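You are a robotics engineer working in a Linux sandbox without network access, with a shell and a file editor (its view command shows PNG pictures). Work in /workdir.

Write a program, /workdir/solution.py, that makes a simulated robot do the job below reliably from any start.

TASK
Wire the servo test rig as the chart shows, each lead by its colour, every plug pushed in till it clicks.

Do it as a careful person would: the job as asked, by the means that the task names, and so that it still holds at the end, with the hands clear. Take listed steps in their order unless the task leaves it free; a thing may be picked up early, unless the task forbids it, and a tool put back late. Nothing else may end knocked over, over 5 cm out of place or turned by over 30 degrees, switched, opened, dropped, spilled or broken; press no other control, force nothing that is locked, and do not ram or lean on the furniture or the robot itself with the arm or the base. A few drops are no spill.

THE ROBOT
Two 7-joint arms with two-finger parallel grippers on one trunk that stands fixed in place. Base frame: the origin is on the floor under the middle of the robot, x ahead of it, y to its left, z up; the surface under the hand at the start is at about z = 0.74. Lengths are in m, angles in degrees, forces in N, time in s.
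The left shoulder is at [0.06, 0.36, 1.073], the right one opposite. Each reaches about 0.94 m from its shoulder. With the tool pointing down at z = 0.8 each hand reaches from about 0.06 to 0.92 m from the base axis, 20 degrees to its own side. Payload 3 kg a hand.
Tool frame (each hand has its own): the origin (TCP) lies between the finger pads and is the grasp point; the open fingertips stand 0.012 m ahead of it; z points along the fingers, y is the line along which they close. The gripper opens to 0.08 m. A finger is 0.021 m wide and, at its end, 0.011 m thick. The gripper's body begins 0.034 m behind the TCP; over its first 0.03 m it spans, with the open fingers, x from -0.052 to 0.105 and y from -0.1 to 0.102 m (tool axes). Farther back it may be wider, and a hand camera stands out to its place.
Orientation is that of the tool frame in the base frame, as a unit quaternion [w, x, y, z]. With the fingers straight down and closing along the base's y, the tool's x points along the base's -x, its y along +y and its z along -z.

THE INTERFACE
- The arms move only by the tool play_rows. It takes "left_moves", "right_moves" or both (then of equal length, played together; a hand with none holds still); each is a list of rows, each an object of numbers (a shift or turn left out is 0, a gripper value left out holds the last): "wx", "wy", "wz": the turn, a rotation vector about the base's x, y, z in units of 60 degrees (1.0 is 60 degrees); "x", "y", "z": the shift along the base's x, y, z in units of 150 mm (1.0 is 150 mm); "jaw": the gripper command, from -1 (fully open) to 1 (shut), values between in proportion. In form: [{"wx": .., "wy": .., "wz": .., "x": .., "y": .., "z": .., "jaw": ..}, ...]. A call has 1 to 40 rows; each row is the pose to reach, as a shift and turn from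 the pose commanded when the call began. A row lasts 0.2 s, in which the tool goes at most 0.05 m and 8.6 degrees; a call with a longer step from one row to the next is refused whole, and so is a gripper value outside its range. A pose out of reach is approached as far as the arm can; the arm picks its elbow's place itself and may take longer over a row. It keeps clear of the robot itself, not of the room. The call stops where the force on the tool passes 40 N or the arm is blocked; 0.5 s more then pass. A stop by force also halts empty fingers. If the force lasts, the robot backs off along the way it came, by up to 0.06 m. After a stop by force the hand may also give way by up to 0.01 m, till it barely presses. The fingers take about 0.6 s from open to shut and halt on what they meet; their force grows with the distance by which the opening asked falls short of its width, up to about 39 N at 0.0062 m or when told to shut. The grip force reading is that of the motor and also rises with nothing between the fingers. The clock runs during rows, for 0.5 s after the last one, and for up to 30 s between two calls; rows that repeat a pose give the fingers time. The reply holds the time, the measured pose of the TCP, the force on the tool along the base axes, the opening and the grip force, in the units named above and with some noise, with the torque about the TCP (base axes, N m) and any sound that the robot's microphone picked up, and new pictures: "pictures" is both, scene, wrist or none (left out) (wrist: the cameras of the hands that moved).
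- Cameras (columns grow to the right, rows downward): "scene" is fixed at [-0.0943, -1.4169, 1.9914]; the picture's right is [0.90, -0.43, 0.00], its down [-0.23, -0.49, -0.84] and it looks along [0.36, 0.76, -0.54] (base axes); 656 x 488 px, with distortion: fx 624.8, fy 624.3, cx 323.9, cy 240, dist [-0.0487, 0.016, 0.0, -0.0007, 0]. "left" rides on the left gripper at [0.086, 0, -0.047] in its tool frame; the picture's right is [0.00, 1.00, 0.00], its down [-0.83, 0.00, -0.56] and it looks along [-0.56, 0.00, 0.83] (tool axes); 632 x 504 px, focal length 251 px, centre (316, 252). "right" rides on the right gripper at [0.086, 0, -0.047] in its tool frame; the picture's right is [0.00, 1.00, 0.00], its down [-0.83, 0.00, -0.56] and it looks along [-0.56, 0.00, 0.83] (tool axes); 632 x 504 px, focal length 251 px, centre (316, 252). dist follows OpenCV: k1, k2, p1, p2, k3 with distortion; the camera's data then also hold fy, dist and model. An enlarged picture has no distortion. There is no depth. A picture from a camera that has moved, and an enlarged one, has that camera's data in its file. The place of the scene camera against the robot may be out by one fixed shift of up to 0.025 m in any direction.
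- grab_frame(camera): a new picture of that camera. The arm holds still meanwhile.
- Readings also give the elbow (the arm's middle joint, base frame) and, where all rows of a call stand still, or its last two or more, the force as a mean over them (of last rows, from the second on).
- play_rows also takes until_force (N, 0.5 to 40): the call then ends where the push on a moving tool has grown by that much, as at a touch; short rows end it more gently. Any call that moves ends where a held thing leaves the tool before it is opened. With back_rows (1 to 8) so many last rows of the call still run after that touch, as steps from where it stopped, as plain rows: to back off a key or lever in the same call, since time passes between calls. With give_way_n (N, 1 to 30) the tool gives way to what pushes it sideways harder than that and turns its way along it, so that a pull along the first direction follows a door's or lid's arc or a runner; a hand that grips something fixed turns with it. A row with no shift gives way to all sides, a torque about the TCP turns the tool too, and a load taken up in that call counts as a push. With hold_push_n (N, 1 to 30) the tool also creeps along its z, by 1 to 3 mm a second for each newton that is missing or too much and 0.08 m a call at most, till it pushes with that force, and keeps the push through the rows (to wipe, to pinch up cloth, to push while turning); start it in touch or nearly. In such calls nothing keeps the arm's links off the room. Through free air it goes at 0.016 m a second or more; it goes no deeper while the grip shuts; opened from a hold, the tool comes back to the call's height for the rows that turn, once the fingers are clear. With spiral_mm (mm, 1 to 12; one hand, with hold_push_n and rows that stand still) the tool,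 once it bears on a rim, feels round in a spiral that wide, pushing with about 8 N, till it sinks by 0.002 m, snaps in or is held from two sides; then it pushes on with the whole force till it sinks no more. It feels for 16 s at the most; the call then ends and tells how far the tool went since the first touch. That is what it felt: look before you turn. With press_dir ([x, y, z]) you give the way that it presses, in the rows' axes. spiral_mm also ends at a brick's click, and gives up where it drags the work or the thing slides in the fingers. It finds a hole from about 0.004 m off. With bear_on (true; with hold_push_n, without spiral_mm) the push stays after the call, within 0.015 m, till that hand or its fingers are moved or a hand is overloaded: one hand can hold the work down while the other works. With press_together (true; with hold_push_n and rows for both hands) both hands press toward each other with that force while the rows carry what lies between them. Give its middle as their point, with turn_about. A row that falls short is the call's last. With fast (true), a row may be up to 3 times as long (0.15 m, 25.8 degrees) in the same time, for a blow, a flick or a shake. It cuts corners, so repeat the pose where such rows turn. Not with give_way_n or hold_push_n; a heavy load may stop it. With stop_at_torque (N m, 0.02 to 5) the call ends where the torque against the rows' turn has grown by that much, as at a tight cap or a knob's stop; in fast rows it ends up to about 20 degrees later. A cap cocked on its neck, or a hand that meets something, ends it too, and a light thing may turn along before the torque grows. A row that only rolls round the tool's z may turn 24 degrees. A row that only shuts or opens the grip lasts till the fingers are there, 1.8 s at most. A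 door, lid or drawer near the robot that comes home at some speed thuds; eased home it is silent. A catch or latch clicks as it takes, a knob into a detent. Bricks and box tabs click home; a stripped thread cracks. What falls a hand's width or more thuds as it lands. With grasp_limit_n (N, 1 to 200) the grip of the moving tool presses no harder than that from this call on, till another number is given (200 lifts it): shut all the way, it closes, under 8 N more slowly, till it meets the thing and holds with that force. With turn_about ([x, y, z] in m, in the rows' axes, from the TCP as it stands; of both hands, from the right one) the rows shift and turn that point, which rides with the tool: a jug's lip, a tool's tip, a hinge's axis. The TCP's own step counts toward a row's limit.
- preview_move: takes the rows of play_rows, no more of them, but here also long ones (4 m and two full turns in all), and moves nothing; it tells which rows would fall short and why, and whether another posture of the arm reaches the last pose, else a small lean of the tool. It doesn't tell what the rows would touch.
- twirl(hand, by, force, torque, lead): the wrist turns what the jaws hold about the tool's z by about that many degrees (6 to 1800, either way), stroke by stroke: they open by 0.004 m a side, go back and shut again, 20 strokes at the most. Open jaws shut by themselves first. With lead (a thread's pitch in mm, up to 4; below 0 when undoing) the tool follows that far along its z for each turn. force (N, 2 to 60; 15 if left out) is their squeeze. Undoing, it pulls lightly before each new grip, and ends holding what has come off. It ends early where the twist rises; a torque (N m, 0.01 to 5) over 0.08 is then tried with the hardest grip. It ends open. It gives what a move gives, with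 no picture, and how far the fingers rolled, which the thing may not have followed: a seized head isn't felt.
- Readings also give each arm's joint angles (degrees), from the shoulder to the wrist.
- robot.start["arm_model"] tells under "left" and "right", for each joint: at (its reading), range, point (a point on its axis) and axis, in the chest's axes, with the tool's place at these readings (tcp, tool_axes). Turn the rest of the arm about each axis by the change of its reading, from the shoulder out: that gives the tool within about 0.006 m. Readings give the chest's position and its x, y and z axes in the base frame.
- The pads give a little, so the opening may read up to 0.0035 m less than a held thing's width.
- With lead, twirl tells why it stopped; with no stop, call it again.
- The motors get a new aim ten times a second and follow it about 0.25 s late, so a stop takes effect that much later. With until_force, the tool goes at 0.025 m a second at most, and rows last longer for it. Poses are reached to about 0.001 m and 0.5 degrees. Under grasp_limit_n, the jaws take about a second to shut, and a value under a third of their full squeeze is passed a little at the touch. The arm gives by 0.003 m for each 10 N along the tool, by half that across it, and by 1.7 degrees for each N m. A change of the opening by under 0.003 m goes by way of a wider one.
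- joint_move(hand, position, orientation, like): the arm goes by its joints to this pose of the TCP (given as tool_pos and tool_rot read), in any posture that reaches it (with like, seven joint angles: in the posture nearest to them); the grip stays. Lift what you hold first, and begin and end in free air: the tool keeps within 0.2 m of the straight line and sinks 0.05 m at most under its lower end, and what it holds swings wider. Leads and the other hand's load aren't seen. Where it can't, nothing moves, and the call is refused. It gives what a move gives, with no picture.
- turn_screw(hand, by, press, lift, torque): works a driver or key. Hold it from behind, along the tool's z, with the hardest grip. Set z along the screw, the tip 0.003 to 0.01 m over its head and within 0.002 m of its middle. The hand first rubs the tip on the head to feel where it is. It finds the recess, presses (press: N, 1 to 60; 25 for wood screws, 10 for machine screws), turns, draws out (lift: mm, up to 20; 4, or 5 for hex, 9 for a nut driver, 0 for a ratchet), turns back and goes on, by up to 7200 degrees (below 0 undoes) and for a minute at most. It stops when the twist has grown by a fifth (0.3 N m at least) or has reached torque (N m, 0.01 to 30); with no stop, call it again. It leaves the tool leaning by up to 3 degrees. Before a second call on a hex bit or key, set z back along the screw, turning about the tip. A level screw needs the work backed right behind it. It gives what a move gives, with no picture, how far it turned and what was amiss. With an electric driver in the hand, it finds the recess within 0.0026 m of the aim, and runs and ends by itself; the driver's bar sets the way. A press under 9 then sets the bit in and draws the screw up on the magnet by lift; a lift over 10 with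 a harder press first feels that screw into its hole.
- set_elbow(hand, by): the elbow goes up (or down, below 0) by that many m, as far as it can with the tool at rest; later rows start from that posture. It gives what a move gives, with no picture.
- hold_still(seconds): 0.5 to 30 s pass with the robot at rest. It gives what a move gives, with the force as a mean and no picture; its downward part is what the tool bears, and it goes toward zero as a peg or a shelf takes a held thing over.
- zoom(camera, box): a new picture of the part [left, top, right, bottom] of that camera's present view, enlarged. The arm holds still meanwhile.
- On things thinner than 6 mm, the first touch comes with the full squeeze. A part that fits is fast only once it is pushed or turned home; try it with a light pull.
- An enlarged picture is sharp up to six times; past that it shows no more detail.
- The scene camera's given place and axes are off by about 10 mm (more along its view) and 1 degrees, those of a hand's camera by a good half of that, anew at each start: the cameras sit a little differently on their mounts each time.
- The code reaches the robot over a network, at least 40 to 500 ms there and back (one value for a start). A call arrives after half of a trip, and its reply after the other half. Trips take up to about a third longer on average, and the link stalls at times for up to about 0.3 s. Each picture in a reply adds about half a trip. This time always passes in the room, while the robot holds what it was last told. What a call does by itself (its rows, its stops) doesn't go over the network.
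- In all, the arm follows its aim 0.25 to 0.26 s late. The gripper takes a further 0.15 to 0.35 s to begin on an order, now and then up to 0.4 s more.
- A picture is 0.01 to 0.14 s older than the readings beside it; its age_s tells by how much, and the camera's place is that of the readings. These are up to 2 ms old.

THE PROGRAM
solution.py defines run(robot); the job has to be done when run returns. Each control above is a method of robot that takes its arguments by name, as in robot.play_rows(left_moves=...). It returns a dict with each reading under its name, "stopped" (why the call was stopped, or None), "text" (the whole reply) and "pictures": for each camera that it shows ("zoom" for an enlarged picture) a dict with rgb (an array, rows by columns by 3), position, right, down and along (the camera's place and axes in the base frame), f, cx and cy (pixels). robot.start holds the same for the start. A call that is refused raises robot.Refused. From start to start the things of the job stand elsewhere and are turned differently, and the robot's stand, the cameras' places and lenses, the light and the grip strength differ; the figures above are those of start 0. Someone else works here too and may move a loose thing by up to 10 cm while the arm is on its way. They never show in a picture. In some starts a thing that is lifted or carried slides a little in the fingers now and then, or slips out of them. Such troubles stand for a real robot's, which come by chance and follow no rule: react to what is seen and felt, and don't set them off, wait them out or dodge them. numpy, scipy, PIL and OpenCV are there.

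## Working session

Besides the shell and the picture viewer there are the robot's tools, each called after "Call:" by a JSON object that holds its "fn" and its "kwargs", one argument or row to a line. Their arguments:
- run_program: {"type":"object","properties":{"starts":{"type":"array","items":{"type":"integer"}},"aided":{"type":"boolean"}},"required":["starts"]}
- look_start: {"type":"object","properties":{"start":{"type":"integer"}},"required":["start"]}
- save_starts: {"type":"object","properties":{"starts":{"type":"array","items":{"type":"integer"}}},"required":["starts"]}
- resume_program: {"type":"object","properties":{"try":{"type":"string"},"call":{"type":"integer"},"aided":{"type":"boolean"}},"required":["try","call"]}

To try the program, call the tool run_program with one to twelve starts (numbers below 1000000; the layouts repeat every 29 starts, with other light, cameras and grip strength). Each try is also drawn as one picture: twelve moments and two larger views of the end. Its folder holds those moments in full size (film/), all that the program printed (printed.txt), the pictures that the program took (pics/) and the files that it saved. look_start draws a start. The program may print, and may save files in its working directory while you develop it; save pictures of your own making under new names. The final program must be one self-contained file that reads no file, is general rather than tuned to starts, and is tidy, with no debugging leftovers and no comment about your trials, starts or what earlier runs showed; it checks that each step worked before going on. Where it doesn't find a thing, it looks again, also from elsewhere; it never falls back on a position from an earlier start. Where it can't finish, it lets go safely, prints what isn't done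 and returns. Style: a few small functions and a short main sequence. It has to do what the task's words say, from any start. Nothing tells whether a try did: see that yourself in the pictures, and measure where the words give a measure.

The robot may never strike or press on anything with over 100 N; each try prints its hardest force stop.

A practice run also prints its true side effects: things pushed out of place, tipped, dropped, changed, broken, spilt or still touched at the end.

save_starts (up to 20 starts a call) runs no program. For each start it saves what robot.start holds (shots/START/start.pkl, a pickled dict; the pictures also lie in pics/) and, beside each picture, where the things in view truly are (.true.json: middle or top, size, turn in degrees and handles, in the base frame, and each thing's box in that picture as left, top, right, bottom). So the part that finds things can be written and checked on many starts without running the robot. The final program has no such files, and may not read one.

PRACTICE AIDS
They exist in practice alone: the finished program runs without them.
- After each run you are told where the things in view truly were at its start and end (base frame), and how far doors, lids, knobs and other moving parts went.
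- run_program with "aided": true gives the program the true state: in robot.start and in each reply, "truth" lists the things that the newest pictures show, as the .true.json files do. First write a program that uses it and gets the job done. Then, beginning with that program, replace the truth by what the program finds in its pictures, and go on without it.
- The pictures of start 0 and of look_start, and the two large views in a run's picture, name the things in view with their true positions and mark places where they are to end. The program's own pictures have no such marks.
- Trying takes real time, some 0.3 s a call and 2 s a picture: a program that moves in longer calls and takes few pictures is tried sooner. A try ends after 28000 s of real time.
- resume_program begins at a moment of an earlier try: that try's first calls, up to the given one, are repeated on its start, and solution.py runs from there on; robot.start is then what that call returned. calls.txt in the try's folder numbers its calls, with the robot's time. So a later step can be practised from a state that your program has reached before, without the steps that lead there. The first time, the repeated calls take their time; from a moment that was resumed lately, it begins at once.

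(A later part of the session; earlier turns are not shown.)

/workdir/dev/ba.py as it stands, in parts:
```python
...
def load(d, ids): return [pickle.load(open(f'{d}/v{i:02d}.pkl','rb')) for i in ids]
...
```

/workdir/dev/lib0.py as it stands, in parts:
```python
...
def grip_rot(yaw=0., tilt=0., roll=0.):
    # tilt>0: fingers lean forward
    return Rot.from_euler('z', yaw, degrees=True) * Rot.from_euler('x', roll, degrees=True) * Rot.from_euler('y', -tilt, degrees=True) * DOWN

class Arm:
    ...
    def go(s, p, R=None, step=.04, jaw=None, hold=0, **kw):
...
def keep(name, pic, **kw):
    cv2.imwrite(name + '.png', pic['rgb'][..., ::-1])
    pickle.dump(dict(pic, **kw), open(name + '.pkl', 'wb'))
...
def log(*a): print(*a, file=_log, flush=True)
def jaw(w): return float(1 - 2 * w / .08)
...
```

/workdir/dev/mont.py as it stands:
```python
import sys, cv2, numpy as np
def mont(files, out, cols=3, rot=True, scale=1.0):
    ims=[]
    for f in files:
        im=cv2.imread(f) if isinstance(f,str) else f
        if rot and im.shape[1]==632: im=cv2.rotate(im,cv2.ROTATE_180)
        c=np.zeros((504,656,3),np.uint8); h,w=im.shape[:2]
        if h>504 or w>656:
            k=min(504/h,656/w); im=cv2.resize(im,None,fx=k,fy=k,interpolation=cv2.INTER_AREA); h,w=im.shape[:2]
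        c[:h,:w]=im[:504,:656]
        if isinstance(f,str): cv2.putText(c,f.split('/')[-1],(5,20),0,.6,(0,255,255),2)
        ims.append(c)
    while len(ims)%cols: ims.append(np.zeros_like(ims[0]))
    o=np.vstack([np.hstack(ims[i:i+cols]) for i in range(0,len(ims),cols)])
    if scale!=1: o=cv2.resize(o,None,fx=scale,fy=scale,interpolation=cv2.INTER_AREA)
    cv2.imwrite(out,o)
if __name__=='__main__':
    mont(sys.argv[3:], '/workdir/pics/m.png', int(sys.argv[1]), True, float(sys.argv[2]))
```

```bash
mkdir -p /workdir/src; cd /workdir; cat > src/a_base.py <<'EOF'
"""Wire the servo test rig as its chart shows, each plug pushed in till it clicks.

The leads are first laid out clear of the rig, since a springy lead shoves its loose plug against the
modules when the other plug is carried to its socket. Lengths are in m, angles in degrees, forces in N.
"""
from collections import namedtuple

import cv2
import numpy as np
from scipy.optimize import least_squares
from scipy.spatial.transform import Rotation

UP = np.array([0.0, 0.0, 1.0])
CAMERA_AT = np.array([0.086, 0.0, -0.047])
CAMERA_AXES = np.array([[0, 1, 0], [-0.8268, 0, -0.5625], [-0.5625, 0, 0.8268]]).T
TILT = 15.0

# A socket: its place to the left of POWER, half width and half height, corner radius, its panel's brightness.
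Socket = namedtuple("Socket", "left half corner panel")
SOCKETS = {
    "emergency stop OUT": Socket(0.220, (0.0023, 0.0023), 0.0023, 0.9),
    "power unit OUT": Socket(0.130, (0.0033, 0.0033), 0.0033, 1.0),
    "controller STOP": Socket(0.048, (0.0023, 0.0023), 0.0023, 0.35),
    "controller POWER": Socket(0.0, (0.0033, 0.0033), 0.0033, 0.35),
    "controller BUS": Socket(-0.048, (0.0065, 0.0045), 0.0, 0.35),
    "wrist servo IN": Socket(-0.119, (0.0065, 0.0045), 0.0, 0.05),
    "wrist servo OUT": Socket(-0.163, (0.0065, 0.0045), 0.0, 0.05),
    "base servo IN": Socket(-0.229, (0.0065, 0.0045), 0.0, 0.05),
    "base servo OUT": Socket(-0.273, (0.0065, 0.0045), 0.0, 0.05),
}
SOCKET_HEIGHT = 0.042


def turn(yaw, tilt=0.0, roll=0.0):
    """Axes (forward, left, up) after a turn to the left, a lift of the nose and a roll."""
    return Rotation.from_euler("ZYX", [yaw, -tilt, roll], degrees=True).as_matrix()


def tool_axes(yaw, tilt=TILT, roll=0.0):
    """The tool's axes with the fingers down and leaning forward by tilt, the camera behind them."""
    return turn(yaw, 0.0, roll) @ turn(0.0, tilt) @ np.diag([-1.0, 1.0, -1.0])


def grid(origin, rows, columns, size, step):
    """Points on a plane round origin, as a picture of half sizes `size` whose axes are rows and columns."""
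    a, b = (np.arange(-round(s / step), round(s / step) + 1) * step for s in size)
    return origin + a[:, None, None] * rows + b[None, :, None] * columns


class View:
    """A hand camera's picture, with the pose of the tool it was taken at and the error of the mount."""

    def __init__(self, picture, tcp, mount):
        axes = np.stack([picture[k] for k in ("right", "down", "along")], 1)
        self.tool = Rotation.from_matrix(axes @ CAMERA_AXES.T).as_matrix()
        self.tcp, self.rgb, self.f = np.array(tcp), picture["rgb"].astype(np.float32), picture["f"]
        self.centre = np.array([picture["cx"], picture["cy"]]) - 0.5
        self.set_mount(mount)

    def set_mount(self, mount):
        self.eye = self.tcp + self.tool @ (CAMERA_AT + mount[:3])
        self.axes = self.tool @ Rotation.from_rotvec(mount[3:]).as_matrix() @ CAMERA_AXES

    def project(self, points):
        local = (points - self.eye) @ self.axes
        return self.f * local[..., :2] / np.maximum(local[..., 2:], 1e-3) + self.centre

    def on_plane(self, pixels, point, normal):
        rays = np.c_[(pixels - self.centre) / self.f, np.ones(len(pixels))] @ self.axes.T
        return self.eye + rays * ((point - self.eye) @ normal / (rays @ normal))[:, None]

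    def sample(self, points, image=None):
        """The picture's colours at these points, NaN outside it."""
        return cv2.remap(self.rgb if image is None else image, self.project(points).astype(np.float32), None,
                         cv2.INTER_LINEAR, borderMode=cv2.BORDER_CONSTANT, borderValue=(np.nan,) * 3)


class Rig:
    """Where the rig stands: the POWER socket and the turn of the front panels."""

    def __init__(self, pose):
        self.pose, self.origin, self.yaw = np.array(pose), np.array(pose[:3]), pose[3]
        self.axes, self.bench = turn(pose[3]), pose[2] - SOCKET_HEIGHT

    def point(self, ahead, left, up=0.0):
        return self.origin + self.axes @ [ahead, left, up]

    def local(self, points):
        return (points - self.origin) @ self.axes

    def socket(self, name):
        return self.point(0.0, SOCKETS[name].left)


EOF
cat > src/b_rig.py <<'EOF'
def spot_rig(view, bench=0.74):
    """A rough place of the rig from the foot of the blue controller, or None."""
    points = grid(np.array([0.72, 0.05, bench + 0.004]), np.eye(3)[0], np.eye(3)[1], (0.22, 0.45), 0.001)
    top = view.sample(points)
    red, green, blue = np.moveaxis(np.nan_to_num(top / np.nanmedian(top[:200], (0, 1))), 2, 0)
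    mask = ((red < 0.6 * blue) & (green < 0.8 * blue) & (blue > 0.25)).astype(np.uint8)
    _, labels, stats, _ = cv2.connectedComponentsWithStats(cv2.morphologyEx(mask, cv2.MORPH_CLOSE, np.ones((5, 5))))
    for label in 1 + np.argsort(-stats[1:, cv2.CC_STAT_AREA])[:3]:
        blob = points[labels == label]
        front = np.percentile(blob[:, 0], 1)
        foot = blob[blob[:, 0] < front + 0.01, 1]
        if len(blob) > 3000 and 0.13 < np.ptp(foot) < 0.175:
            return Rig([front, (foot.min() + foot.max()) / 2, bench + SOCKET_HEIGHT, 0.0])
    return None


def match_socket(view, rig, name, reach, step=0.00025):
    """The pixel where the socket shows within reach of its expected place, or None."""
    socket, middle = SOCKETS[name], rig.socket(name)
    size = np.array(socket.half[::-1]) + 0.0035
    off = np.abs(grid(np.zeros(2), np.eye(2)[1], np.eye(2)[0], size, step)) - socket.half + socket.corner
    outside = np.linalg.norm(np.maximum(off, 0), axis=2) + np.minimum(off.max(2), 0) - socket.corner
    drawn = np.interp(outside, np.array([-0.5, 0.5, 2.3, 3.3]) * step, [0, 1, 1, socket.panel]).astype(np.float32)
    pixel = np.linalg.norm(middle - view.eye) / view.f / step
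    slant = max((middle - view.eye) @ rig.axes[:, 0] / np.linalg.norm(middle - view.eye), 0.3)
    drawn = cv2.GaussianBlur(drawn, (0, 0), 0.7 * pixel, sigmaY=0.7 * pixel / slant)
    seen = view.sample(grid(middle, UP, rig.axes[:, 1], size + reach, step)).mean(2)
    if np.isnan(seen).any():
        return None
    score = cv2.matchTemplate(seen, drawn, cv2.TM_CCOEFF_NORMED)
    i, j = np.unravel_index(score[1:-1, 1:-1].argmax(), np.subtract(score.shape, 2))
    peak = score[i:i + 3, j:j + 3]
    if peak[1, 1] < max(0.6, peak.max()):
        return None
    fine = [(a - c) / (2 * (a - 2 * b + c)) for a, b, c in (peak[:, 1], peak[1])]
    up, left = (np.array([i, j]) + 1 + fine - np.subtract(score.shape, 1) / 2) * step
    return view.project(rig.point(0.0, socket.left + left, up))


def fit_rig(views, rig):
    """The rig's pose and the camera's mount error that best explain the sockets in all views, or None."""
    fit, unit = np.r_[rig.pose, np.zeros(6)], np.array([0.01, 0.01, 0.01, 1.0] + [0.005] * 3 + [0.01] * 3)
    start = fit.copy()

    def misses(guess, found):
        for view in views:
            view.set_mount(guess[4:])
        rig = Rig(guess[:4])
        off = [(v.project(rig.socket(name)) - pixel) * np.linalg.norm(rig.socket(name) - v.eye) / v.f
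               for v, name, pixel in found]
        return np.r_[np.ravel(off) / 0.00015, 0.3 * (guess - start) / unit]

    for reach, scale in ((0.012, 10.0), (0.005, 3.0), (0.002, 1.0)):
        misses(fit, [])
        found = [(v, name, match_socket(v, Rig(fit[:4]), name, reach)) for v in views for name in SOCKETS]
        found = [item for item in found if item[2] is not None]
        fit = least_squares(misses, fit, args=(found,), x_scale=unit, loss="cauchy", f_scale=scale).x
    good = np.linalg.norm(misses(fit, found)[:-10].reshape(-1, 2), axis=1) < 4
    fit_rig.found, fit_rig.res = found, misses(fit, found)[:-10].reshape(-1, 2) * .15
    return (Rig(fit[:4]), fit[4:]) if good.sum() >= 3 * len(views) else None


EOF
cat > dev/t1.py <<'EOF'
exec(open('src/a_base.py').read()+open('src/b_rig.py').read())
import pickle,time
np.set_printoptions(suppress=True,linewidth=170)
for s in (0,2,13):
  for ids in (range(10),range(10,20)):
    P=[pickle.load(open(f'runs/004_start{s}/v{i:02d}.pkl','rb')) for i in ids]
    V=[View(p,p['pos'],np.zeros(6)) for p in P]
    rig=spot_rig(V[0]); t=time.time()
    print(s,None if rig is None else rig.pose.round(4))
    if rig is None: continue
    for sub in (range(10),(1,2,3,4,6,9)):
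        r=fit_rig([V[i] for i in sub],rig)
        print('   ',r[0].pose.round(4),(r[1][:3]*1e3).round(2),np.degrees(r[1][3:]).round(2),len(fit_rig.found),np.median(abs(fit_rig.res),0).round(3),round(time.time()-t,1))
        if len(sub)==10: print('       ',[ (lambda e:(len(e),*np.round(np.median(e,0),2).tolist()) if len(e) else None)([e for f,e in zip(fit_rig.found,fit_rig.res) if f[1]==n]) for n in SOCKETS])
EOF
python3 dev/t1.py
```

```text
0 [0.771  0.1695 0.782  0.    ]
    [0.7649 0.1652 0.7819 0.0316] [ 3.03 -1.84 -0.44] [ 0.6  -0.33  0.51] 75 [0.144 0.097] 0.7
        [(9, 0.02, -0.0), (10, -0.05, 0.01), (10, 0.03, -0.01), (10, 0.11, -0.02), (10, 0.22, 0.05), (8, -0.6, 0.04), (9, -0.5, -0.03), (6, 0.02, 0.0), (3, 0.06, 0.03)]
    [ 0.765   0.165   0.7816 -0.0622] [ 2.68 -1.73 -0.41] [ 0.64 -0.22  0.58] 46 [0.148 0.088] 1.1
0 [0.771  0.1775 0.782  0.    ]
    [ 0.7649  0.1658  0.7813 -0.0854] [ 1.98 -0.21  5.17] [-0.59  0.02  0.69] 66 [0.25  0.063] 0.7
        [(2, 0.16, 1.16), (3, -0.04, 0.01), (6, 0.06, -0.01), (7, 0.17, -0.04), (9, 0.5, 0.01), (10, -0.42, -0.03), (9, -0.12, 0.02), (10, -0.02, 0.02), (10, 0.2, -0.03)]
    [ 0.7648  0.1657  0.7814 -0.0526] [ 2.05 -0.36  5.08] [-0.59 -0.01  0.67] 43 [0.243 0.054] 1.3
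2 [0.774  0.1615 0.782  0.    ]
    [0.765  0.1656 0.7818 0.1897] [-0.67 -0.26 -1.59] [ 0.1  -0.09 -0.34] 71 [0.339 0.101] 0.7
        [(8, 0.03, 0.02), (10, -0.05, -0.02), (10, 0.12, -0.02), (9, 0.11, -0.01), (10, 0.37, 0.02), (8, -0.76, -0.03), (9, -0.46, -0.02), (5, -0.0, 0.09), (2, -0.16, -0.08)]
    [0.7648 0.1662 0.7815 0.0547] [-0.27 -0.23 -1.79] [ 0.   -0.08 -0.34] 45 [0.328 0.068] 1.3
2 [0.768 0.176 0.782 0.   ]
    [ 0.7655  0.1664  0.7815 -0.1191] [-1.83  1.72  1.96] [-0.11 -0.1   0.38] 65 [0.267 0.122] 0.7
        [(2, -0.83, 0.63), (3, -0.84, -0.07), (7, -0.35, 0.05), (7, 0.04, 0.02), (8, 0.43, -0.14), (10, -0.4, -0.0), (9, -0.2, -0.05), (9, 0.04, 0.01), (10, 0.1, -0.05)]
    [ 0.7651  0.1659  0.7814 -0.0123] [-1.59  0.81  2.08] [-0.16 -0.15  0.28] 44 [0.221 0.094] 1.2
13 [0.773 0.005 0.782 0.   ]
    [ 0.7646  0.0157  0.7818 -0.0436] [ 1.6  -0.16  0.44] [ 0.04  0.25 -0.28] 46 [0.095 0.142] 0.7
        [(9, 0.0, 0.02), (10, -0.04, -0.05), (9, 0.07, 0.04), (9, 0.04, -0.01), (7, -0.04, 0.19), (1, -1.29, 0.02), (1, -1.2, -0.03), None, None]
    [ 0.7647  0.016   0.7824 -0.0652] [ 1.4  -0.11 -0.04] [-0.    0.24 -0.34] 28 [0.048 0.092] 1.0
13 [0.765  0.0245 0.782  0.    ]
    [0.7646 0.0159 0.7813 0.0159] [-5.92 -2.02  5.04] [ 0.21 -0.21  0.31] 77 [0.194 0.081] 0.7
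        [(5, 0.01, -0.06), (9, -0.04, -0.01), (9, 0.04, -0.0), (9, 0.1, -0.0), (10, 0.14, -0.02), (10, -0.6, -0.02), (9, -0.42, -0.07), (8, -0.19, 0.05), (8, 0.05, 0.07)]
    [0.7646 0.0157 0.7816 0.0967] [-6.24 -2.68  4.7 ] [ 0.15 -0.17  0.21] 50 [0.172 0.065] 1.2
```

```bash
cd /workdir; sed -i 's/Socket(-0.119/Socket(-0.118/; s/Socket(-0.163/Socket(-0.162/; s/Socket(-0.229/Socket(-0.228/; s/Socket(-0.273/Socket(-0.272/' src/a_base.py; python3 dev/t1.py
cat > dev/t2.py <<'EOF'
exec(open('src/a_base.py').read()+open('src/b_rig.py').read())
import pickle
np.set_printoptions(suppress=True,linewidth=170)
o=[]
for s in range(32):
    d=pickle.load(open(f'shots/{s}/start.pkl','rb'))
    for h in ('left','right'):
        r=spot_rig(View(d['pictures'][h],d[h+'_tool_pos'],np.zeros(6)))
        o.append(None if r is None else tuple((r.pose[:2]*1e3).round().astype(int).tolist()))
print(o)
EOF
python3 dev/t2.py
```

```text
0 [0.771  0.1695 0.782  0.    ]
    [ 0.7649  0.1649  0.7819 -0.0544] [ 2.34 -2.35 -0.52] [ 0.54 -0.2   0.49] 75 [0.057 0.089] 0.8
        [(9, -0.01, -0.02), (10, -0.01, 0.01), (10, 0.02, 0.05), (10, 0.02, 0.03), (10, 0.03, 0.04), (8, 0.0, 0.0), (9, -0.02, -0.03), (6, 0.05, -0.01), (3, -0.03, -0.0)]
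    [ 0.765   0.1649  0.7819 -0.0728] [ 2.18 -2.32 -0.46] [ 0.54 -0.17  0.51] 46 [0.056 0.088] 1.4
0 [0.771  0.1775 0.782  0.    ]
    [0.7647 0.1648 0.7817 0.0139] [ 1.04 -0.44  5.21] [-0.59  0.07  0.61] 66 [0.116 0.074] 0.8
        [(2, 1.11, 1.44), (3, 0.03, 0.01), (6, 0.03, 0.05), (7, -0.08, 0.01), (9, -0.01, -0.01), (10, -0.05, -0.04), (9, 0.0, 0.02), (10, 0.02, 0.02), (10, 0.07, -0.02)]
    [ 0.7646  0.1649  0.7815 -0.0979] [ 1.91 -0.29  5.71] [-0.59 -0.08  0.67] 43 [0.09  0.083] 1.3
2 [0.774  0.1615 0.782  0.    ]
    [0.765  0.1656 0.782  0.1867] [-1.12 -0.87 -1.71] [ 0.02 -0.05 -0.42] 71 [0.237 0.089] 0.9
        [(8, 0.03, 0.05), (10, 0.07, -0.03), (10, 0.13, -0.04), (9, 0.02, -0.03), (10, 0.06, -0.01), (8, 0.01, 0.02), (9, -0.07, 0.02), (5, 0.25, 0.08), (2, -0.1, -0.06)]
    [0.7648 0.1661 0.7819 0.0682] [-0.81 -0.65 -1.88] [-0.07 -0.05 -0.41] 45 [0.351 0.044] 1.5
2 [0.768 0.176 0.782 0.   ]
    [ 0.7653  0.1649  0.7817 -0.0601] [-2.46  1.74  1.54] [0.   0.04 0.46] 64 [0.162 0.084] 0.9
        [(1, 0.05, 0.07), (3, 0.08, -0.04), (7, -0.12, 0.04), (7, -0.1, -0.01), (8, -0.04, -0.07), (10, -0.05, -0.01), (9, -0.02, 0.01), (9, 0.05, -0.0), (10, 0.08, -0.0)]
    [ 0.7657  0.1644  0.7821 -0.0909] [-1.75  1.03  2.3 ] [-0.05 -0.31  0.38] 44 [0.139 0.142] 1.5
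13 [0.773 0.005 0.782 0.   ]
    [ 0.7646  0.0153  0.7816 -0.0331] [ 1.9  -0.58  0.62] [ 0.04  0.21 -0.32] 46 [0.092 0.166] 0.8
        [(9, 0.01, 0.09), (10, -0.04, -0.03), (9, 0.04, -0.0), (9, 0.11, -0.09), (7, -0.02, 0.09), (1, -0.13, 0.08), (1, -0.01, -0.01), None, None]
    [ 0.7647  0.016   0.7824 -0.0652] [ 1.4  -0.11 -0.04] [-0.    0.24 -0.34] 28 [0.048 0.092] 1.2
13 [0.765  0.0245 0.782  0.    ]
    [ 0.7646  0.0155  0.7815 -0.0069] [-6.57 -2.38  5.2 ] [ 0.16 -0.17  0.27] 75 [0.068 0.048] 0.7
        [(4, 0.01, 0.0), (8, -0.01, -0.01), (9, 0.04, 0.05), (9, -0.03, 0.03), (10, -0.05, -0.01), (10, 0.01, -0.01), (9, -0.01, -0.03), (8, -0.01, -0.02), (8, -0.08, 0.02)]
    [0.7646 0.0155 0.7819 0.0418] [-6.83 -2.7   4.9 ] [ 0.12 -0.16  0.22] 48 [0.08  0.049] 1.2
[(777, 162), (770, 176), (773, 119), (781, 133), (775, 157), (768, 174), (767, 63), (777, 83), (767, 69), (768, 78), (772, 54), (775, 80), (775, 101), (773, 134), (779, 61), (772, 76), (766, 57), (781, 75), (788, 99), (776, 124), (778, 50), (786, 80), (771, 61), (779, 62), (780, 58), (765, 66), (777, 0), (766, 38), (786, 42), (766, 76), (766, 98), None, (769, 58), (768, 66), (777, 13), (774, 21), (765, 53), (773, 74), (773, 176), (773, 186), (783, 53), (773, 82), (779, 100), (772, 122), (776, 52), (766, 71), (773, 114), None, (781, 50), (782, 78), (786, 67), (767, 60), (779, 113), (778, 114), (765, 69), (776, 72), (754, 112), None, (772, 160), (776, 171), (780, 108), (783, 121), (777, 160), None]
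```

```bash
cd /workdir; cat > dev/e5.py <<'EOF'
def run(robot):
    L, R = Arm(robot, 'left'), Arm(robot, 'right')
    R.go([.45,-.35,1.05])
    A = L
    for tilt, z in ((15,.7565),(5,.7555)):
      for yaw in ((0, 15, 30, 50, 70, -15, -50) if tilt==15 else (0,30)):
        x = .765 - .1*abs(np.sin(np.radians(yaw))) - .06
        A.go([x,.26,.86], grip_rot(yaw, tilt), jaw=jaw(.02))
        A.go([x,.26,z], until_force=4)
        r = A.go([x+.06,.26,z], step=.002, until_force=3); 
        log(tilt, yaw, r['left_tool_pos'], 'reach', round(.765-r['left_tool_pos'][0],4), r['left_force'], r['left_torque'], r['stopped'])
        A.go(A.p-[.02,0,0]); A.go(A.p+[0,0,.1])
    A.go([.5,.3,.9], grip_rot(0,15))
    for A, s in ((L,1),(R,-1)):
      for p, yaw in (([.40,.3,.756],0),([.45,.3,.756],0),([.45,.15,.756],0),([.45,.1,.756],-90),([.45,.1,.756],-130),([.45,.4,.756],90),([.45,.4,.756],120),([.45,.55,.756],120),([.58,.25,.756],100),([.58,.25,.756],130),([.58,.1,.756],100),([.58,.1,.756],130),([.746,-.117,.79],0),([.746,-.15,.79],0)):
        p=np.array(p)*[1,s,1]
        d=(p-A.p)/.15; w=(grip_rot(s*yaw,15)*A.R.inv()).as_rotvec(degrees=True)/60
        log(p, s*yaw, robot.preview_move(**{A.side+'_moves':[dict(zip(('x','y','z','wx','wy','wz'),map(float,np.r_[d,w])))]})['text'][:250])
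      if s==1:
        r=L.go([.5,.3,1.1], grip_rot(0,-30), pictures='wrist', jaw=-1.); keep('wide', r['pictures']['left']); log(r['text'])
        L.go([.45,.45,1.05], grip_rot(0,0)); R.go([.5,-.3,.9], grip_rot(0,15))
    r=robot.grab_frame(camera='left'); log(r.keys(), r['text'])
    r=robot.zoom(camera='left', box=[200.5,200,300,330]); log(r.keys(), r['text'], {k:(v if k!='rgb' else v.shape) for k,v in r['pictures']['zoom'].items()})
EOF
cat dev/lib0.py dev/e5.py > solution.py
```

```text
(no output)
```

Call:
{"fn": "run_program", "kwargs": {
  "starts": [0]
}}

```text
start 0: the program ran to its end; ended at 153 s after 80 calls; force stops 0; side effects: none; picture: runs/007_start0/film.png
truly, at the start (base frame, m): yellow stop lead middle [0.569, 0.209, 0.743]; yellow stop plug middle [0.674, 0.199, 0.747], turned -110.0 degrees; yellow stop plug middle [0.656, 0.15, 0.747], turned -110.0 degrees; red power lead middle [0.54, 0.337, 0.743]; red power plug middle [0.636, 0.375, 0.747], turned -83.0 degrees; red power plug middle [0.642, 0.323, 0.747], turned -83.0 degrees; green bus lead middle [0.587, -0.111, 0.743]; green bus plug middle [0.669, -0.046, 0.747], turned -66.0 degrees; green bus plug middle [0.69, -0.094, 0.747], turned -66.0 degrees; white bus lead middle [0.605, 0.056, 0.743]; white bus plug middle [0.698, 0.104, 0.747], turned -77.0 degrees; white bus plug middle [0.71, 0.054, 0.747], turned -77.0 degrees; green trial ball middle [0.715, -0.295, 0.758], turned 90.0 degrees; red trial ball middle [0.715, -0.345, 0.758], turned 90.0 degrees; orange jaw middle [0.566, -0.386, 0.748], turned 120.0 degrees; white jaw middle [0.628, -0.387, 0.748], turned 120.0 degrees
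truly, at the end (base frame, m): yellow stop lead middle [0.569, 0.209, 0.743]; yellow stop plug middle [0.674, 0.199, 0.747], turned -110.0 degrees; yellow stop plug middle [0.656, 0.15, 0.747], turned -110.0 degrees; red power lead middle [0.54, 0.337, 0.743]; red power plug middle [0.636, 0.375, 0.747], turned -83.0 degrees; red power plug middle [0.642, 0.323, 0.747], turned -83.0 degrees; green bus lead middle [0.587, -0.111, 0.743]; green bus plug middle [0.669, -0.046, 0.747], turned -66.0 degrees; green bus plug middle [0.69, -0.094, 0.747], turned -66.0 degrees; white bus lead middle [0.605, 0.056, 0.743]; white bus plug middle [0.698, 0.104, 0.747], turned -77.0 degrees; white bus plug middle [0.71, 0.054, 0.747], turned -77.0 degrees; orange jaw middle [0.566, -0.386, 0.748], turned 120.0 degrees; white jaw middle [0.628, -0.387, 0.748], turned 120.0 degrees; green trial ball middle [0.715, -0.295, 0.758], turned 90.0 degrees; red trial ball middle [0.715, -0.345, 0.758], turned 90.0 degrees
STOP stopped in row 13 (left hand): the force on the tool changed by as much as was asked; the commanded pose now lies on the row's line, as far along as the tool got
STOP stopped in row 21 (left hand): the force on the tool changed by as much as was asked; the commanded pose now lies on the row's line, as far along as the tool got
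STOP stopped in row 24 (left hand): the force on the tool changed by as much as was asked; the commanded pose now lies on the row's line, as far along as the tool got
STOP stopped in row 26 (left hand): the force on the tool changed by as much as was asked; the commanded pose now lies on the row's line, as far along as the tool got
STOP stopped in row 30 (left hand): the force on the tool changed by as much as was asked; the commanded pose now lies on the row's line, as far along as the tool got
STOP stopped in row 25 (left hand): the force on the tool changed by as much as was asked; the commanded pose now lies on the row's line, as far along as the tool got
STOP stopped in row 26 (left hand): the force on the tool changed by as much as was asked; the commanded pose now lies on the row's line, as far along as the tool got
STOP stopped in row 9 (left hand): the force on the tool changed by as much as was asked; the commanded pose now lies on the row's line, as far along as the tool got
STOP stopped in row 20 (left hand): the force on the tool changed by as much as was asked; the commanded pose now lies on the row's line, as far along as the tool got
```

```bash
cd /workdir/runs; cd $(ls -d */ | tail -1); cut -c1-420 log.txt; python3 ../../dev/mont.py 1 1 wide.png
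```

```text
15 0 [0.7265, 0.26, 0.7564] reach 0.0385 [-0.7, -0.9, 0.7] [0.01, -0.06, -0.01] stopped in row 13 (left hand): the force on the tool changed by as much as was asked; the commanded pose now lies on the row's line, as far along as the tool got
15 15 [0.7157, 0.2603, 0.7565] reach 0.0493 [0.0, 0.3, -0.8] [0.04, 0.01, -0.02] stopped in row 21 (left hand): the force on the tool changed by as much as was asked; the commanded pose now lies on the row's line, as far along as the tool got
15 30 [0.6971, 0.2597, 0.7557] reach 0.0679 [-0.6, -0.5, -0.3] [-0.02, -0.01, 0.01] stopped in row 24 (left hand): the force on the tool changed by as much as was asked; the commanded pose now lies on the row's line, as far along as the tool got
15 50 [0.6744, 0.2596, 0.757] reach 0.0906 [0.7, 1.1, 0.1] [0.04, 0.01, -0.04] stopped in row 26 (left hand): the force on the tool changed by as much as was asked; the commanded pose now lies on the row's line, as far along as the tool got
15 70 [0.6661, 0.2602, 0.7574] reach 0.0989 [0.4, 0.3, -0.8] [-0.01, -0.04, 0.01] stopped in row 30 (left hand): the force on the tool changed by as much as was asked; the commanded pose now lies on the row's line, as far along as the tool got
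15 -15 [0.7228, 0.2598, 0.7556] reach 0.0422 [-0.4, -0.1, 0.4] [0.05, -0.01, 0.01] stopped in row 25 (left hand): the force on the tool changed by as much as was asked; the commanded pose now lies on the row's line, as far along as the tool got
15 -50 [0.6747, 0.2603, 0.7572] reach 0.0903 [0.4, 0.0, 0.5] [-0.01, -0.01, 0.02] stopped in row 26 (left hand): the force on the tool changed by as much as was asked; the commanded pose now lies on the row's line, as far along as the tool got
5 0 [0.7174, 0.2604, 0.7546] reach 0.0476 [0.8, -0.2, 0.7] [-0.01, 0.01, 0.0] stopped in row 9 (left hand): the force on the tool changed by as much as was asked; the commanded pose now lies on the row's line, as far along as the tool got
5 30 [0.6892, 0.2598, 0.7554] reach 0.0758 [0.5, 0.4, -0.4] [-0.01, 0.02, 0.0] stopped in row 20 (left hand): the force on the tool changed by as much as was asked; the commanded pose now lies on the row's line, as far along as the tool got
[0.4   0.3   0.756] 0 every row is in reach
[0.45  0.3   0.756] 0 every row is in reach
[0.45  0.15  0.756] 0 every row is in reach
[0.45  0.1   0.756] -90 every row is in reach
[0.45  0.1   0.756] -130 every row is in reach
[0.45  0.4   0.756] 90 every row is in reach
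[0.45  0.4   0.756] 120 every row is in reach
[0.45  0.55  0.756] 120 every row is in reach
[0.58  0.25  0.756] 100 every row is in reach
[0.58  0.25  0.756] 130 every row is in reach
[0.58  0.1   0.756] 100 every row is in reach
[0.58  0.1   0.756] 130 every row is in reach
[ 0.746 -0.117  0.79 ] 0 every row is in reach
[ 0.746 -0.15   0.79 ] 0 left hand would fall short: row 1 (row 1: the arm is stretched; short by 0.016 m and 0.0 degrees; no clear posture reaches the last pose from here)
clock: 142.6
left_tool_pos: [0.5008, 0.3003, 1.1007]
left_tool_rot: [-0.257, 0.0, 0.966, 0.0]
left_force: [-0.5, -0.6, 0.0]
left_torque: [0.02, -0.02, 0.0]
left_grip_width: 0.0799
left_finger_force: 0.1
left_joint angles: [8.4, 0.1, -2.2, 111.5, 3.1, 98.0, 5.8]
left_elbow: [0.1428, 0.3502, 1.3892]
right_tool_pos: [0.45, -0.3494, 1.0511]
right_tool_rot: [0.0, 0.0, 1.0, 0.0]
right_force: [-0.5, 0.1, 0.0]
right_torque: [0.01, -0.02, -0.01]
right_grip_width: 0.0801
right_finger_force: 0.1
right_joint angles: [8.2, -26.6, -6.4, 148.6, -3.4, 57.9, 4.3]
right_elbow: [-0.0075, -0.3781, 1.39]
left joints allow a turn about the tool's z of: [210.0, -110.0]
chest position: [-0.0, -0.0002, 1.0732]
chest axes: [[1.0, 0.0, 0.0001], [0.0, 1.0, 0.0], [-0.0001, 0.0, 1.0]]
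[ 0.4   -0.3    0.756] 0 every row is in reach
[ 0.45  -0.3    0.756] 0 every row is in reach
[ 0.45  -0.15   0.756] 0 every row is in reach
[ 0.45  -0.1    0.756] 90 every row is in reach
[ 0.45  -0.1    0.756] 130 every row is in reach
[ 0.45  -0.4    0.756] -90 every row is in reach
[ 0.45  -0.4    0.756] -120 every row is in reach
[ 0.45  -0.55   0.756] -120 every row is in reach
[ 0.58  -0.25   0.756] -100 every row is in reach
[ 0.58  -0.25   0.756] -130 every row is in reach
[ 0.58  -0.1    0.756] -100 every row is in reach
[ 0.58  -0.1    0.756] -130 every row is in reach
[0.746 0.117 0.79 ] 0 every row is in reach
[0.746 0.15  0.79 ] 0 right hand would fall short: row 1 (row 1: the arm is stretched; short by 0.016 m and 0.0 degrees; no clear posture reaches the last pose from here)
dict_keys(['stopped', 'text', 'taken', 'pictures']) taken
dict_keys(['stopped', 'text', '3.88 times; it has an f, cx and cy of its own', 'pictures']) 3.88 times; it has an f, cx and cy of its own {'position': array([0.3643, 0.4501, 1.0977]), 'right': array([-0.0065,  1.    ,  0.0018]), 'down': array([0.8276, 0.0043, 0.5613]), 'along': array([ 0.5613,  0.005 , -0.8276]), 'f': 974.5, 'cx': 570.9, 'cy': 201.6, 'age_s': 0.024, 'rgb': (504, 632, 3)}
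```

View /workdir/pics/m.png

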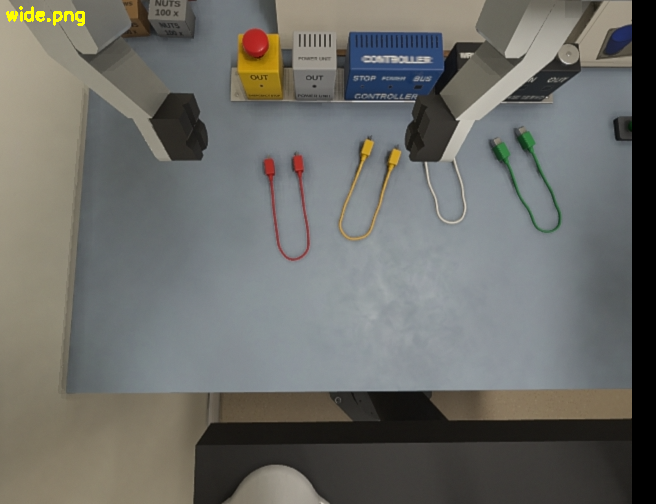

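```bash
cd /workdir; df -h . | tail -1; cat > src/c_hand.py <<'EOF'
class Hand:
    """One arm with its camera. It tracks the commanded pose, from which all rows count."""

    def __init__(self, robot, side):
        self.robot, self.side, self.sign = robot, side, 1 if side == "left" else -1
        self.shoulder = np.array([0.06, 0.36 * self.sign, 1.073])
        self.mount, self.rig, self.angles = np.zeros(6), None, np.zeros(3)
        self.read(robot.start)
        self.aim, self.aim_axes = self.tcp, self.axes

    def read(self, reply):
        w, x, y, z = reply[self.side + "_tool_rot"]
        self.tcp, self.axes = np.array(reply[self.side + "_tool_pos"]), Rotation.from_quat([x, y, z, w]).as_matrix()
        self.force, self.width = np.array(reply[self.side + "_force"]), reply[self.side + "_grip_width"]
        self.clicked = any(line.startswith("heard") and ("snap" in line or "click" in line)
                           for line in reply["text"].splitlines())

    def move(self, to=None, yaw=None, tilt=None, roll=None, opening=None, step=0.04, rest=0, **options):
        """Go straight to a pose (what is left out stays); False if the move was cut short."""
        to = self.aim if to is None else np.array(to)
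        angles = np.array([old if new is None else new for old, new in zip(self.angles, (yaw, tilt, roll))])
        count = np.ceil(max(np.linalg.norm(to - self.aim) / step, np.linalg.norm(angles - self.angles) / 7, 1))
        poses, rows = [], []
        for part in np.r_[np.linspace(0, 1, int(min(count, 40 - rest)) + 1)[1:], np.ones(rest)]:
            poses.append((self.aim + part * (to - self.aim), self.angles + part * (angles - self.angles)))
            spin = Rotation.from_matrix(tool_axes(*poses[-1][1]) @ self.aim_axes.T).as_rotvec(degrees=True)
            values = np.r_[(poses[-1][0] - self.aim) / 0.15, spin / 60].tolist()
            rows.append(dict(zip(("x", "y", "z", "wx", "wy", "wz"), values)))
            if opening is not None:
                rows[-1]["jaw"] = float(1 - opening / 0.04)
        reply = self.robot.play_rows(**{self.side + "_moves": rows}, **options)
        self.read(reply)
        if not reply["stopped"]:
            self.aim, self.angles, self.aim_axes = to, angles, tool_axes(*angles)
            return True
        if "on the row's line" in reply["stopped"]:
            part = np.clip((self.tcp - self.aim) @ (to - self.aim) / max(np.sum((to - self.aim) ** 2), 1e-12), 0, 1)
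            self.aim, self.angles = self.aim + part * (to - self.aim), self.angles + part * (angles - self.angles)
            self.aim_axes = tool_axes(*self.angles)
        else:
            yaw, pitch, roll = Rotation.from_matrix(self.axes @ np.diag([-1, 1, -1])).as_euler("ZXY", degrees=True)[[0, 2, 1]]
            self.aim, self.aim_axes, self.angles = self.tcp, self.axes, np.array([yaw, -pitch, roll])
        return False

    def settle(self, to, within=0.0005, **pose):
        """Move, then work off what the arm falls short by."""
        if not self.move(to, **pose):
            return False
        for _ in range(3):
            if np.linalg.norm(to - self.tcp) < within or np.linalg.norm(to - self.tcp) > 0.01:
                break
            self.move(self.aim + 0.8 * (to - self.tcp))
        return np.linalg.norm(to - self.tcp) < 0.003

    def look(self, at=None, radius=None):
        """A picture; with `at`, an enlarged one of what lies within radius of that point."""
        if at is None:
            return View(self.robot.grab_frame(camera=self.side)["pictures"][self.side], self.tcp, self.mount)
        lens = self.robot.start["pictures"][self.side]
        local = (self.axes.T @ (at - self.tcp) - CAMERA_AT - self.mount[:3]) @ CAMERA_AXES
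        size = np.array(lens["rgb"].shape[1::-1])
        half = size / 2 * np.clip(lens["f"] * radius / local[2] / (size[1] / 2), 1 / 6, 0.95)
        middle = np.clip(lens["f"] * local[:2] / local[2] + [lens["cx"], lens["cy"]], half, size - half)
        box = np.r_[middle - half, middle + half].round().astype(int).tolist()
        return View(self.robot.zoom(camera=self.side, box=box)["pictures"]["zoom"], self.tcp, self.mount)

    def face(self, point, distance, yaw, tilt, roll=0.0, **options):
        """Put the camera at this distance from a point, looking at it."""
        axes = tool_axes(yaw, tilt, roll)
        return self.move(point - axes @ (distance * CAMERA_AXES[:, 2] + CAMERA_AT), yaw, tilt, roll, **options)

    def rise(self, height):
        if self.aim[2] < height:
            self.move([*self.aim[:2], height])

    def go_home(self):
        self.rise(0.9)
        self.move([0.45, 0.42 * self.sign, 1.05], 0.0, 0.0, 0.0)


def calibrate(hand):
    """Find the rig and the camera's mount error from several views of the sockets."""
    for across in (0.1, 0.0, 0.2):
        hand.face(np.array([0.74, across * hand.sign, 0.76]), 0.32, 0.0, 0.0, opening=0.08)
        rig = spot_rig(hand.look())
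        if rig is None:
            continue
        middle, views = rig.point(0.0, 0.08 if hand.sign > 0 else -0.14), []
        for pose in ((0.22, 0, 0, 0), (0.19, -30, 15, 0), (0.17, -10, 22, 20), (0.15, 0, 32, 0),
                     (0.17, 10, 22, -20), (0.19, 30, 15, 0)):
            hand.face(middle, *pose, rest=1)
            views.append(hand.look(middle, 0.5 * pose[0]))
        fit = fit_rig(views, rig)
        if fit is not None:
            hand.rig, hand.mount = fit
            return True
    return False


EOF
cat > dev/proxy.py <<'EOF'
import pickle as _pickle, time as _time
_logf = open('log.txt', 'w')
def log(*a):
    print(*[np.round(x, 4).tolist() if isinstance(x, np.ndarray) else round(float(x), 4) if isinstance(x, float) else x for x in a], file=_logf, flush=True)
class Proxy:
    def __init__(s, robot):
        s.r, s.start, s.Refused, s.last, s.shots, s.n, s.tag = robot, robot.start, robot.Refused, robot.start, [], 0, ''
        s.truth = robot.start.get('truth'); s.calls = open('moves.txt', 'w')
    def __getattr__(s, name):
        def call(**kw):
            r = getattr(s.r, name)(**kw)
            if name != 'preview_move': s.n += 1
            if 'truth' in r: s.truth = r['truth']
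            if 'clock' in r:
                s.last = r
                h = 'left' if 'left_moves' in kw or kw.get('hand') == 'left' else 'right'
                extra = [l for l in r['text'].split('\n') if not l.startswith(('left_', 'right_', 'chest', 'clock', 'truth', 'left joints', 'right joints', 'stop'))]
                print(s.n, r['clock'], h[0], r[h + '_tool_pos'], 'F', r[h + '_force'], 'w', r[h + '_grip_width'], 'j', [round(a) for a in r[h + '_joint angles']], (r['stopped'] or '')[:110], *extra, file=s.calls, flush=True)
                if r['stopped'] and 'as much as was asked' not in r['stopped']: log('   !!', s.n, r['stopped'][:150])
            for k, p in (r.get('pictures') or {}).items():
                h = kw.get('camera', k)
                meta = {a: b for a, b in p.items() if a != 'rgb'}
                import inspect
                who = [f.function for f in inspect.stack()[1:5]]
                s.shots.append(dict(meta, n=s.n, kind=k, side=h, who=who, tag=s.tag, pos=s.last.get(h + '_tool_pos'), rot=s.last.get(h + '_tool_rot'), width=s.last.get(h + '_grip_width'), truth=s.truth,
                                    mount=HANDS[h].mount.copy() if h in HANDS else None, rig=HANDS[h].rig.pose if h in HANDS and HANDS[h].rig else None))
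                _pickle.dump(s.shots, open('shots.pkl', 'wb'))
            return r
        return call
HANDS = {}
_init = Hand.__init__
def _hook(self, robot, side):
    _init(self, robot, side); HANDS[side] = self
Hand.__init__ = _hook
_run = run
def run(robot):
    global ROBOT
    ROBOT = Proxy(robot); t = _time.time()
    try: _run(ROBOT)
    finally: log('real time', round(_time.time() - t), 'calls', ROBOT.n, 'pictures', len(ROBOT.shots))
EOF
cat > dev/aided1.py <<'EOF'
Lead = namedtuple("Lead", "colour first second tip side")
LEADS = {
    "white": Lead("white", "wrist servo IN", "base servo OUT", 0.014, -1),
    "yellow": Lead("yellow", "controller STOP", "emergency stop OUT", 0.015, 1),
    "green": Lead("green", "controller BUS", "base servo IN", 0.014, -1),
    "red": Lead("red", "controller POWER", "power unit OUT", 0.011, 1),
}
Plug = namedtuple("Plug", "middle yaw pitch")
def wrap(a): return (a + 180) % 360 - 180
def true_plugs(lead):
    out = []
    for t in ROBOT.truth:
        if t['name'].startswith(lead.colour) and t['name'].endswith('plug'):
            yaw, pitch = wrap(t['yaw'] + 90), t['tilt'] - 90
            out.append(Plug(np.array(t['centre']) + turn(yaw, pitch)[:, 0] * (0.005 - lead.tip / 2), yaw, pitch))
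    return out
def summary():
    return ' '.join(f"{c[0]}{p.middle[0]*1e3:.0f},{HANDS['left'].rig.local(p.middle)[1]*1e3:.0f},{p.yaw:.0f}" + ('' if abs(p.middle[2]-.7472)<.0008 else f"(z{p.middle[2]*1e3:.0f},p{p.pitch})") for c, l in LEADS.items() for p in true_plugs(l))

def survey(hand, lead):
    hand.rise(0.86)
    hand.face(hand.rig.point(-0.14, 0.16 if lead.side > 0 else -0.2, -0.04), 0.33, 0.0, -25.0, opening=0.08)
    hand.look()
    return [p for p in true_plugs(lead) if p.middle[2] < 0.77]

def clearance(rig, tcp, yaw):
    hull = np.array([[0.039, 0.045, 0], [0.039, -0.045, 0], [0.02, 0.102, 0], [0.02, -0.102, 0], [-0.11, 0, 0]])
    return -rig.local(tcp + hull @ turn(yaw).T)[:, 0].max()

def plan_grip(rig, plug):
    for back, skew in ((0.0045, 0), (0.0045, 7), (0.008, 7), (0.008, 14), (0.04, 0), (0.04, 20), (0.06, 20), (0.08, 30)):
        tcp = plug.middle - back * turn(plug.yaw)[:, 0]
        tcp[2] = plug.middle[2] + 0.008 if back < 0.02 else rig.bench + 0.0145
        yaw = plug.yaw - np.clip(plug.yaw, -skew, skew)
        if clearance(rig, tcp, yaw) > 0.003:
            return tcp, yaw, back

def pick(hand, lead, plug):
    grip = plan_grip(hand.rig, plug)
    tcp, yaw, back = grip
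    hand.move(tcp + 0.07 * UP - 0.02 * turn(yaw)[:, 0], yaw, TILT, 0.0, opening=0.034)
    hand.look(plug.middle, 0.05)
    new = min(true_plugs(lead), key=lambda p: np.linalg.norm(p.middle - plug.middle))
    if np.linalg.norm(new.middle - plug.middle) > .005: log('   MOVED', plug.middle, new.middle); return pick(hand, lead, new)
    hand.move(tcp + 0.03 * UP)
    ok = hand.move(tcp, until_force=6)
    hand.move(opening=0.0)
    log('   pick', ROBOT.n, lead.colour, plug.middle, plug.yaw, 'yaw', yaw, 'back', back, 'ok', ok, 'width', hand.width)
    hand.move(hand.aim + 0.025 * UP, step=0.01)
    return back

def park(hand, lead, plug, spot, yaw):
    pick(hand, lead, plug)
    z = hand.aim[2]
    hand.move([min(spot[0], hand.aim[0]), hand.aim[1] + .25 * (spot[1] - hand.aim[1]), z], hand.angles[0] + .3 * (yaw - hand.angles[0]), step=0.02)
    hand.move([*spot[:2], z], yaw, step=0.02)
    hand.move([*spot[:2], hand.rig.bench + 0.016], until_force=4)
    hand.move(opening=0.034)
    hand.move(hand.aim + 0.05 * UP)
    log('park', ROBOT.n, summary())

def insert(hand, lead, plug, name):
    rig = hand.rig
    pick(hand, lead, plug)
    hand.move(hand.aim + 0.03 * UP)
    hand.move(rig.socket(name) + rig.axes @ [-0.06, 0, 0.03], rig.yaw, step=0.025)
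    hand.move(rig.socket(name) + rig.axes @ [-0.047, 0, 0.008], step=0.01)
    hand.look(hand.tcp + rig.axes @ [0, 0, -0.008], 0.02)
    held = min(true_plugs(lead), key=lambda p: np.linalg.norm(p.middle - hand.tcp))
    off = held.middle - hand.tcp
    log('   held', ROBOT.n, off, held.yaw, held.pitch, hand.width)
    off = np.array([off[0], 0, off[2]]) if abs(off[2] + .008) > .001 else np.array([off[0], 0, -.0078])
    seat = rig.socket(name) - 0.0135 * rig.axes[:, 0] - off
    hand.settle(seat - (lead.tip + 0.003) * rig.axes[:, 0])
    start = hand.tcp
    ok = hand.move(hand.aim + 0.009 * rig.axes[:, 0], step=0.002, until_force=7)
    log('   enter', ok, hand.tcp - start, hand.force)
    if ok:
        hand.move(hand.aim + (lead.tip - 0.006 + 0.003) * rig.axes[:, 0], step=0.002, until_force=25, rest=1)
        log('   push', hand.tcp - seat, hand.force, hand.clicked)
        if not hand.clicked:
            hand.move(hand.aim + 0.003 * rig.axes[:, 0], step=0.001, until_force=15, rest=1)
            log('   push2', hand.tcp - seat, hand.force, hand.clicked)
    hand.move(hand.tcp)
    hand.move(opening=0.028)
    hand.move(hand.aim + [-0.008, 0, 0.045], step=0.01)
    hand.look(rig.socket(name), 0.04)
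    log('insert', ROBOT.n, name, summary())

def run(robot):
    hands = {1: Hand(robot, "left"), -1: Hand(robot, "right")}
    hands[-1].go_home()
    def use(s):
        if use.s != s: hands[use.s].go_home()
        use.s = s
        return hands[s]
    use.s = 1
    for s in (1, -1):
        ok = calibrate(use(s)); log('calib', ok, hands[s].rig.pose, hands[s].mount, len(fit_rig.found), np.median(abs(fit_rig.res), 0))
    log('start', summary())
    def get(lead, outer):
        hand = use(lead.side)
        plugs = sorted(survey(hand, lead), key=lambda p: p.middle[1] * lead.side)
        return hand, plugs[-1 if outer else 0]
    for outer, inner in (("green", "white"), ("red", "yellow")):
        for colour, which, ahead, left, yaw in ((outer, 0, -0.29, 0.10, -60), (outer, 1, -0.27, 0.36, 75), (inner, 1, -0.18, 0.22, 75)):
            lead = LEADS[colour]
            hand, plug = get(lead, which)
            park(hand, lead, plug, hand.rig.point(ahead, SOCKETS[lead.first].left + lead.side * left), yaw * lead.side)
    for colour in ("yellow", "white", "green", "red"):
        lead = LEADS[colour]
        for which, name in enumerate((lead.first, lead.second)):
            hand, plug = get(lead, which)
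            insert(hand, lead, plug, name)
    survey(hand, lead); hand.go_home()
EOF
cat src/a_base.py src/b_rig.py src/c_hand.py dev/aided1.py dev/proxy.py > solution.py; python3 -c "import ast;ast.parse(open('solution.py').read())"
```

```text
/dev/vda        252G  1.7G   80G   3% /
```

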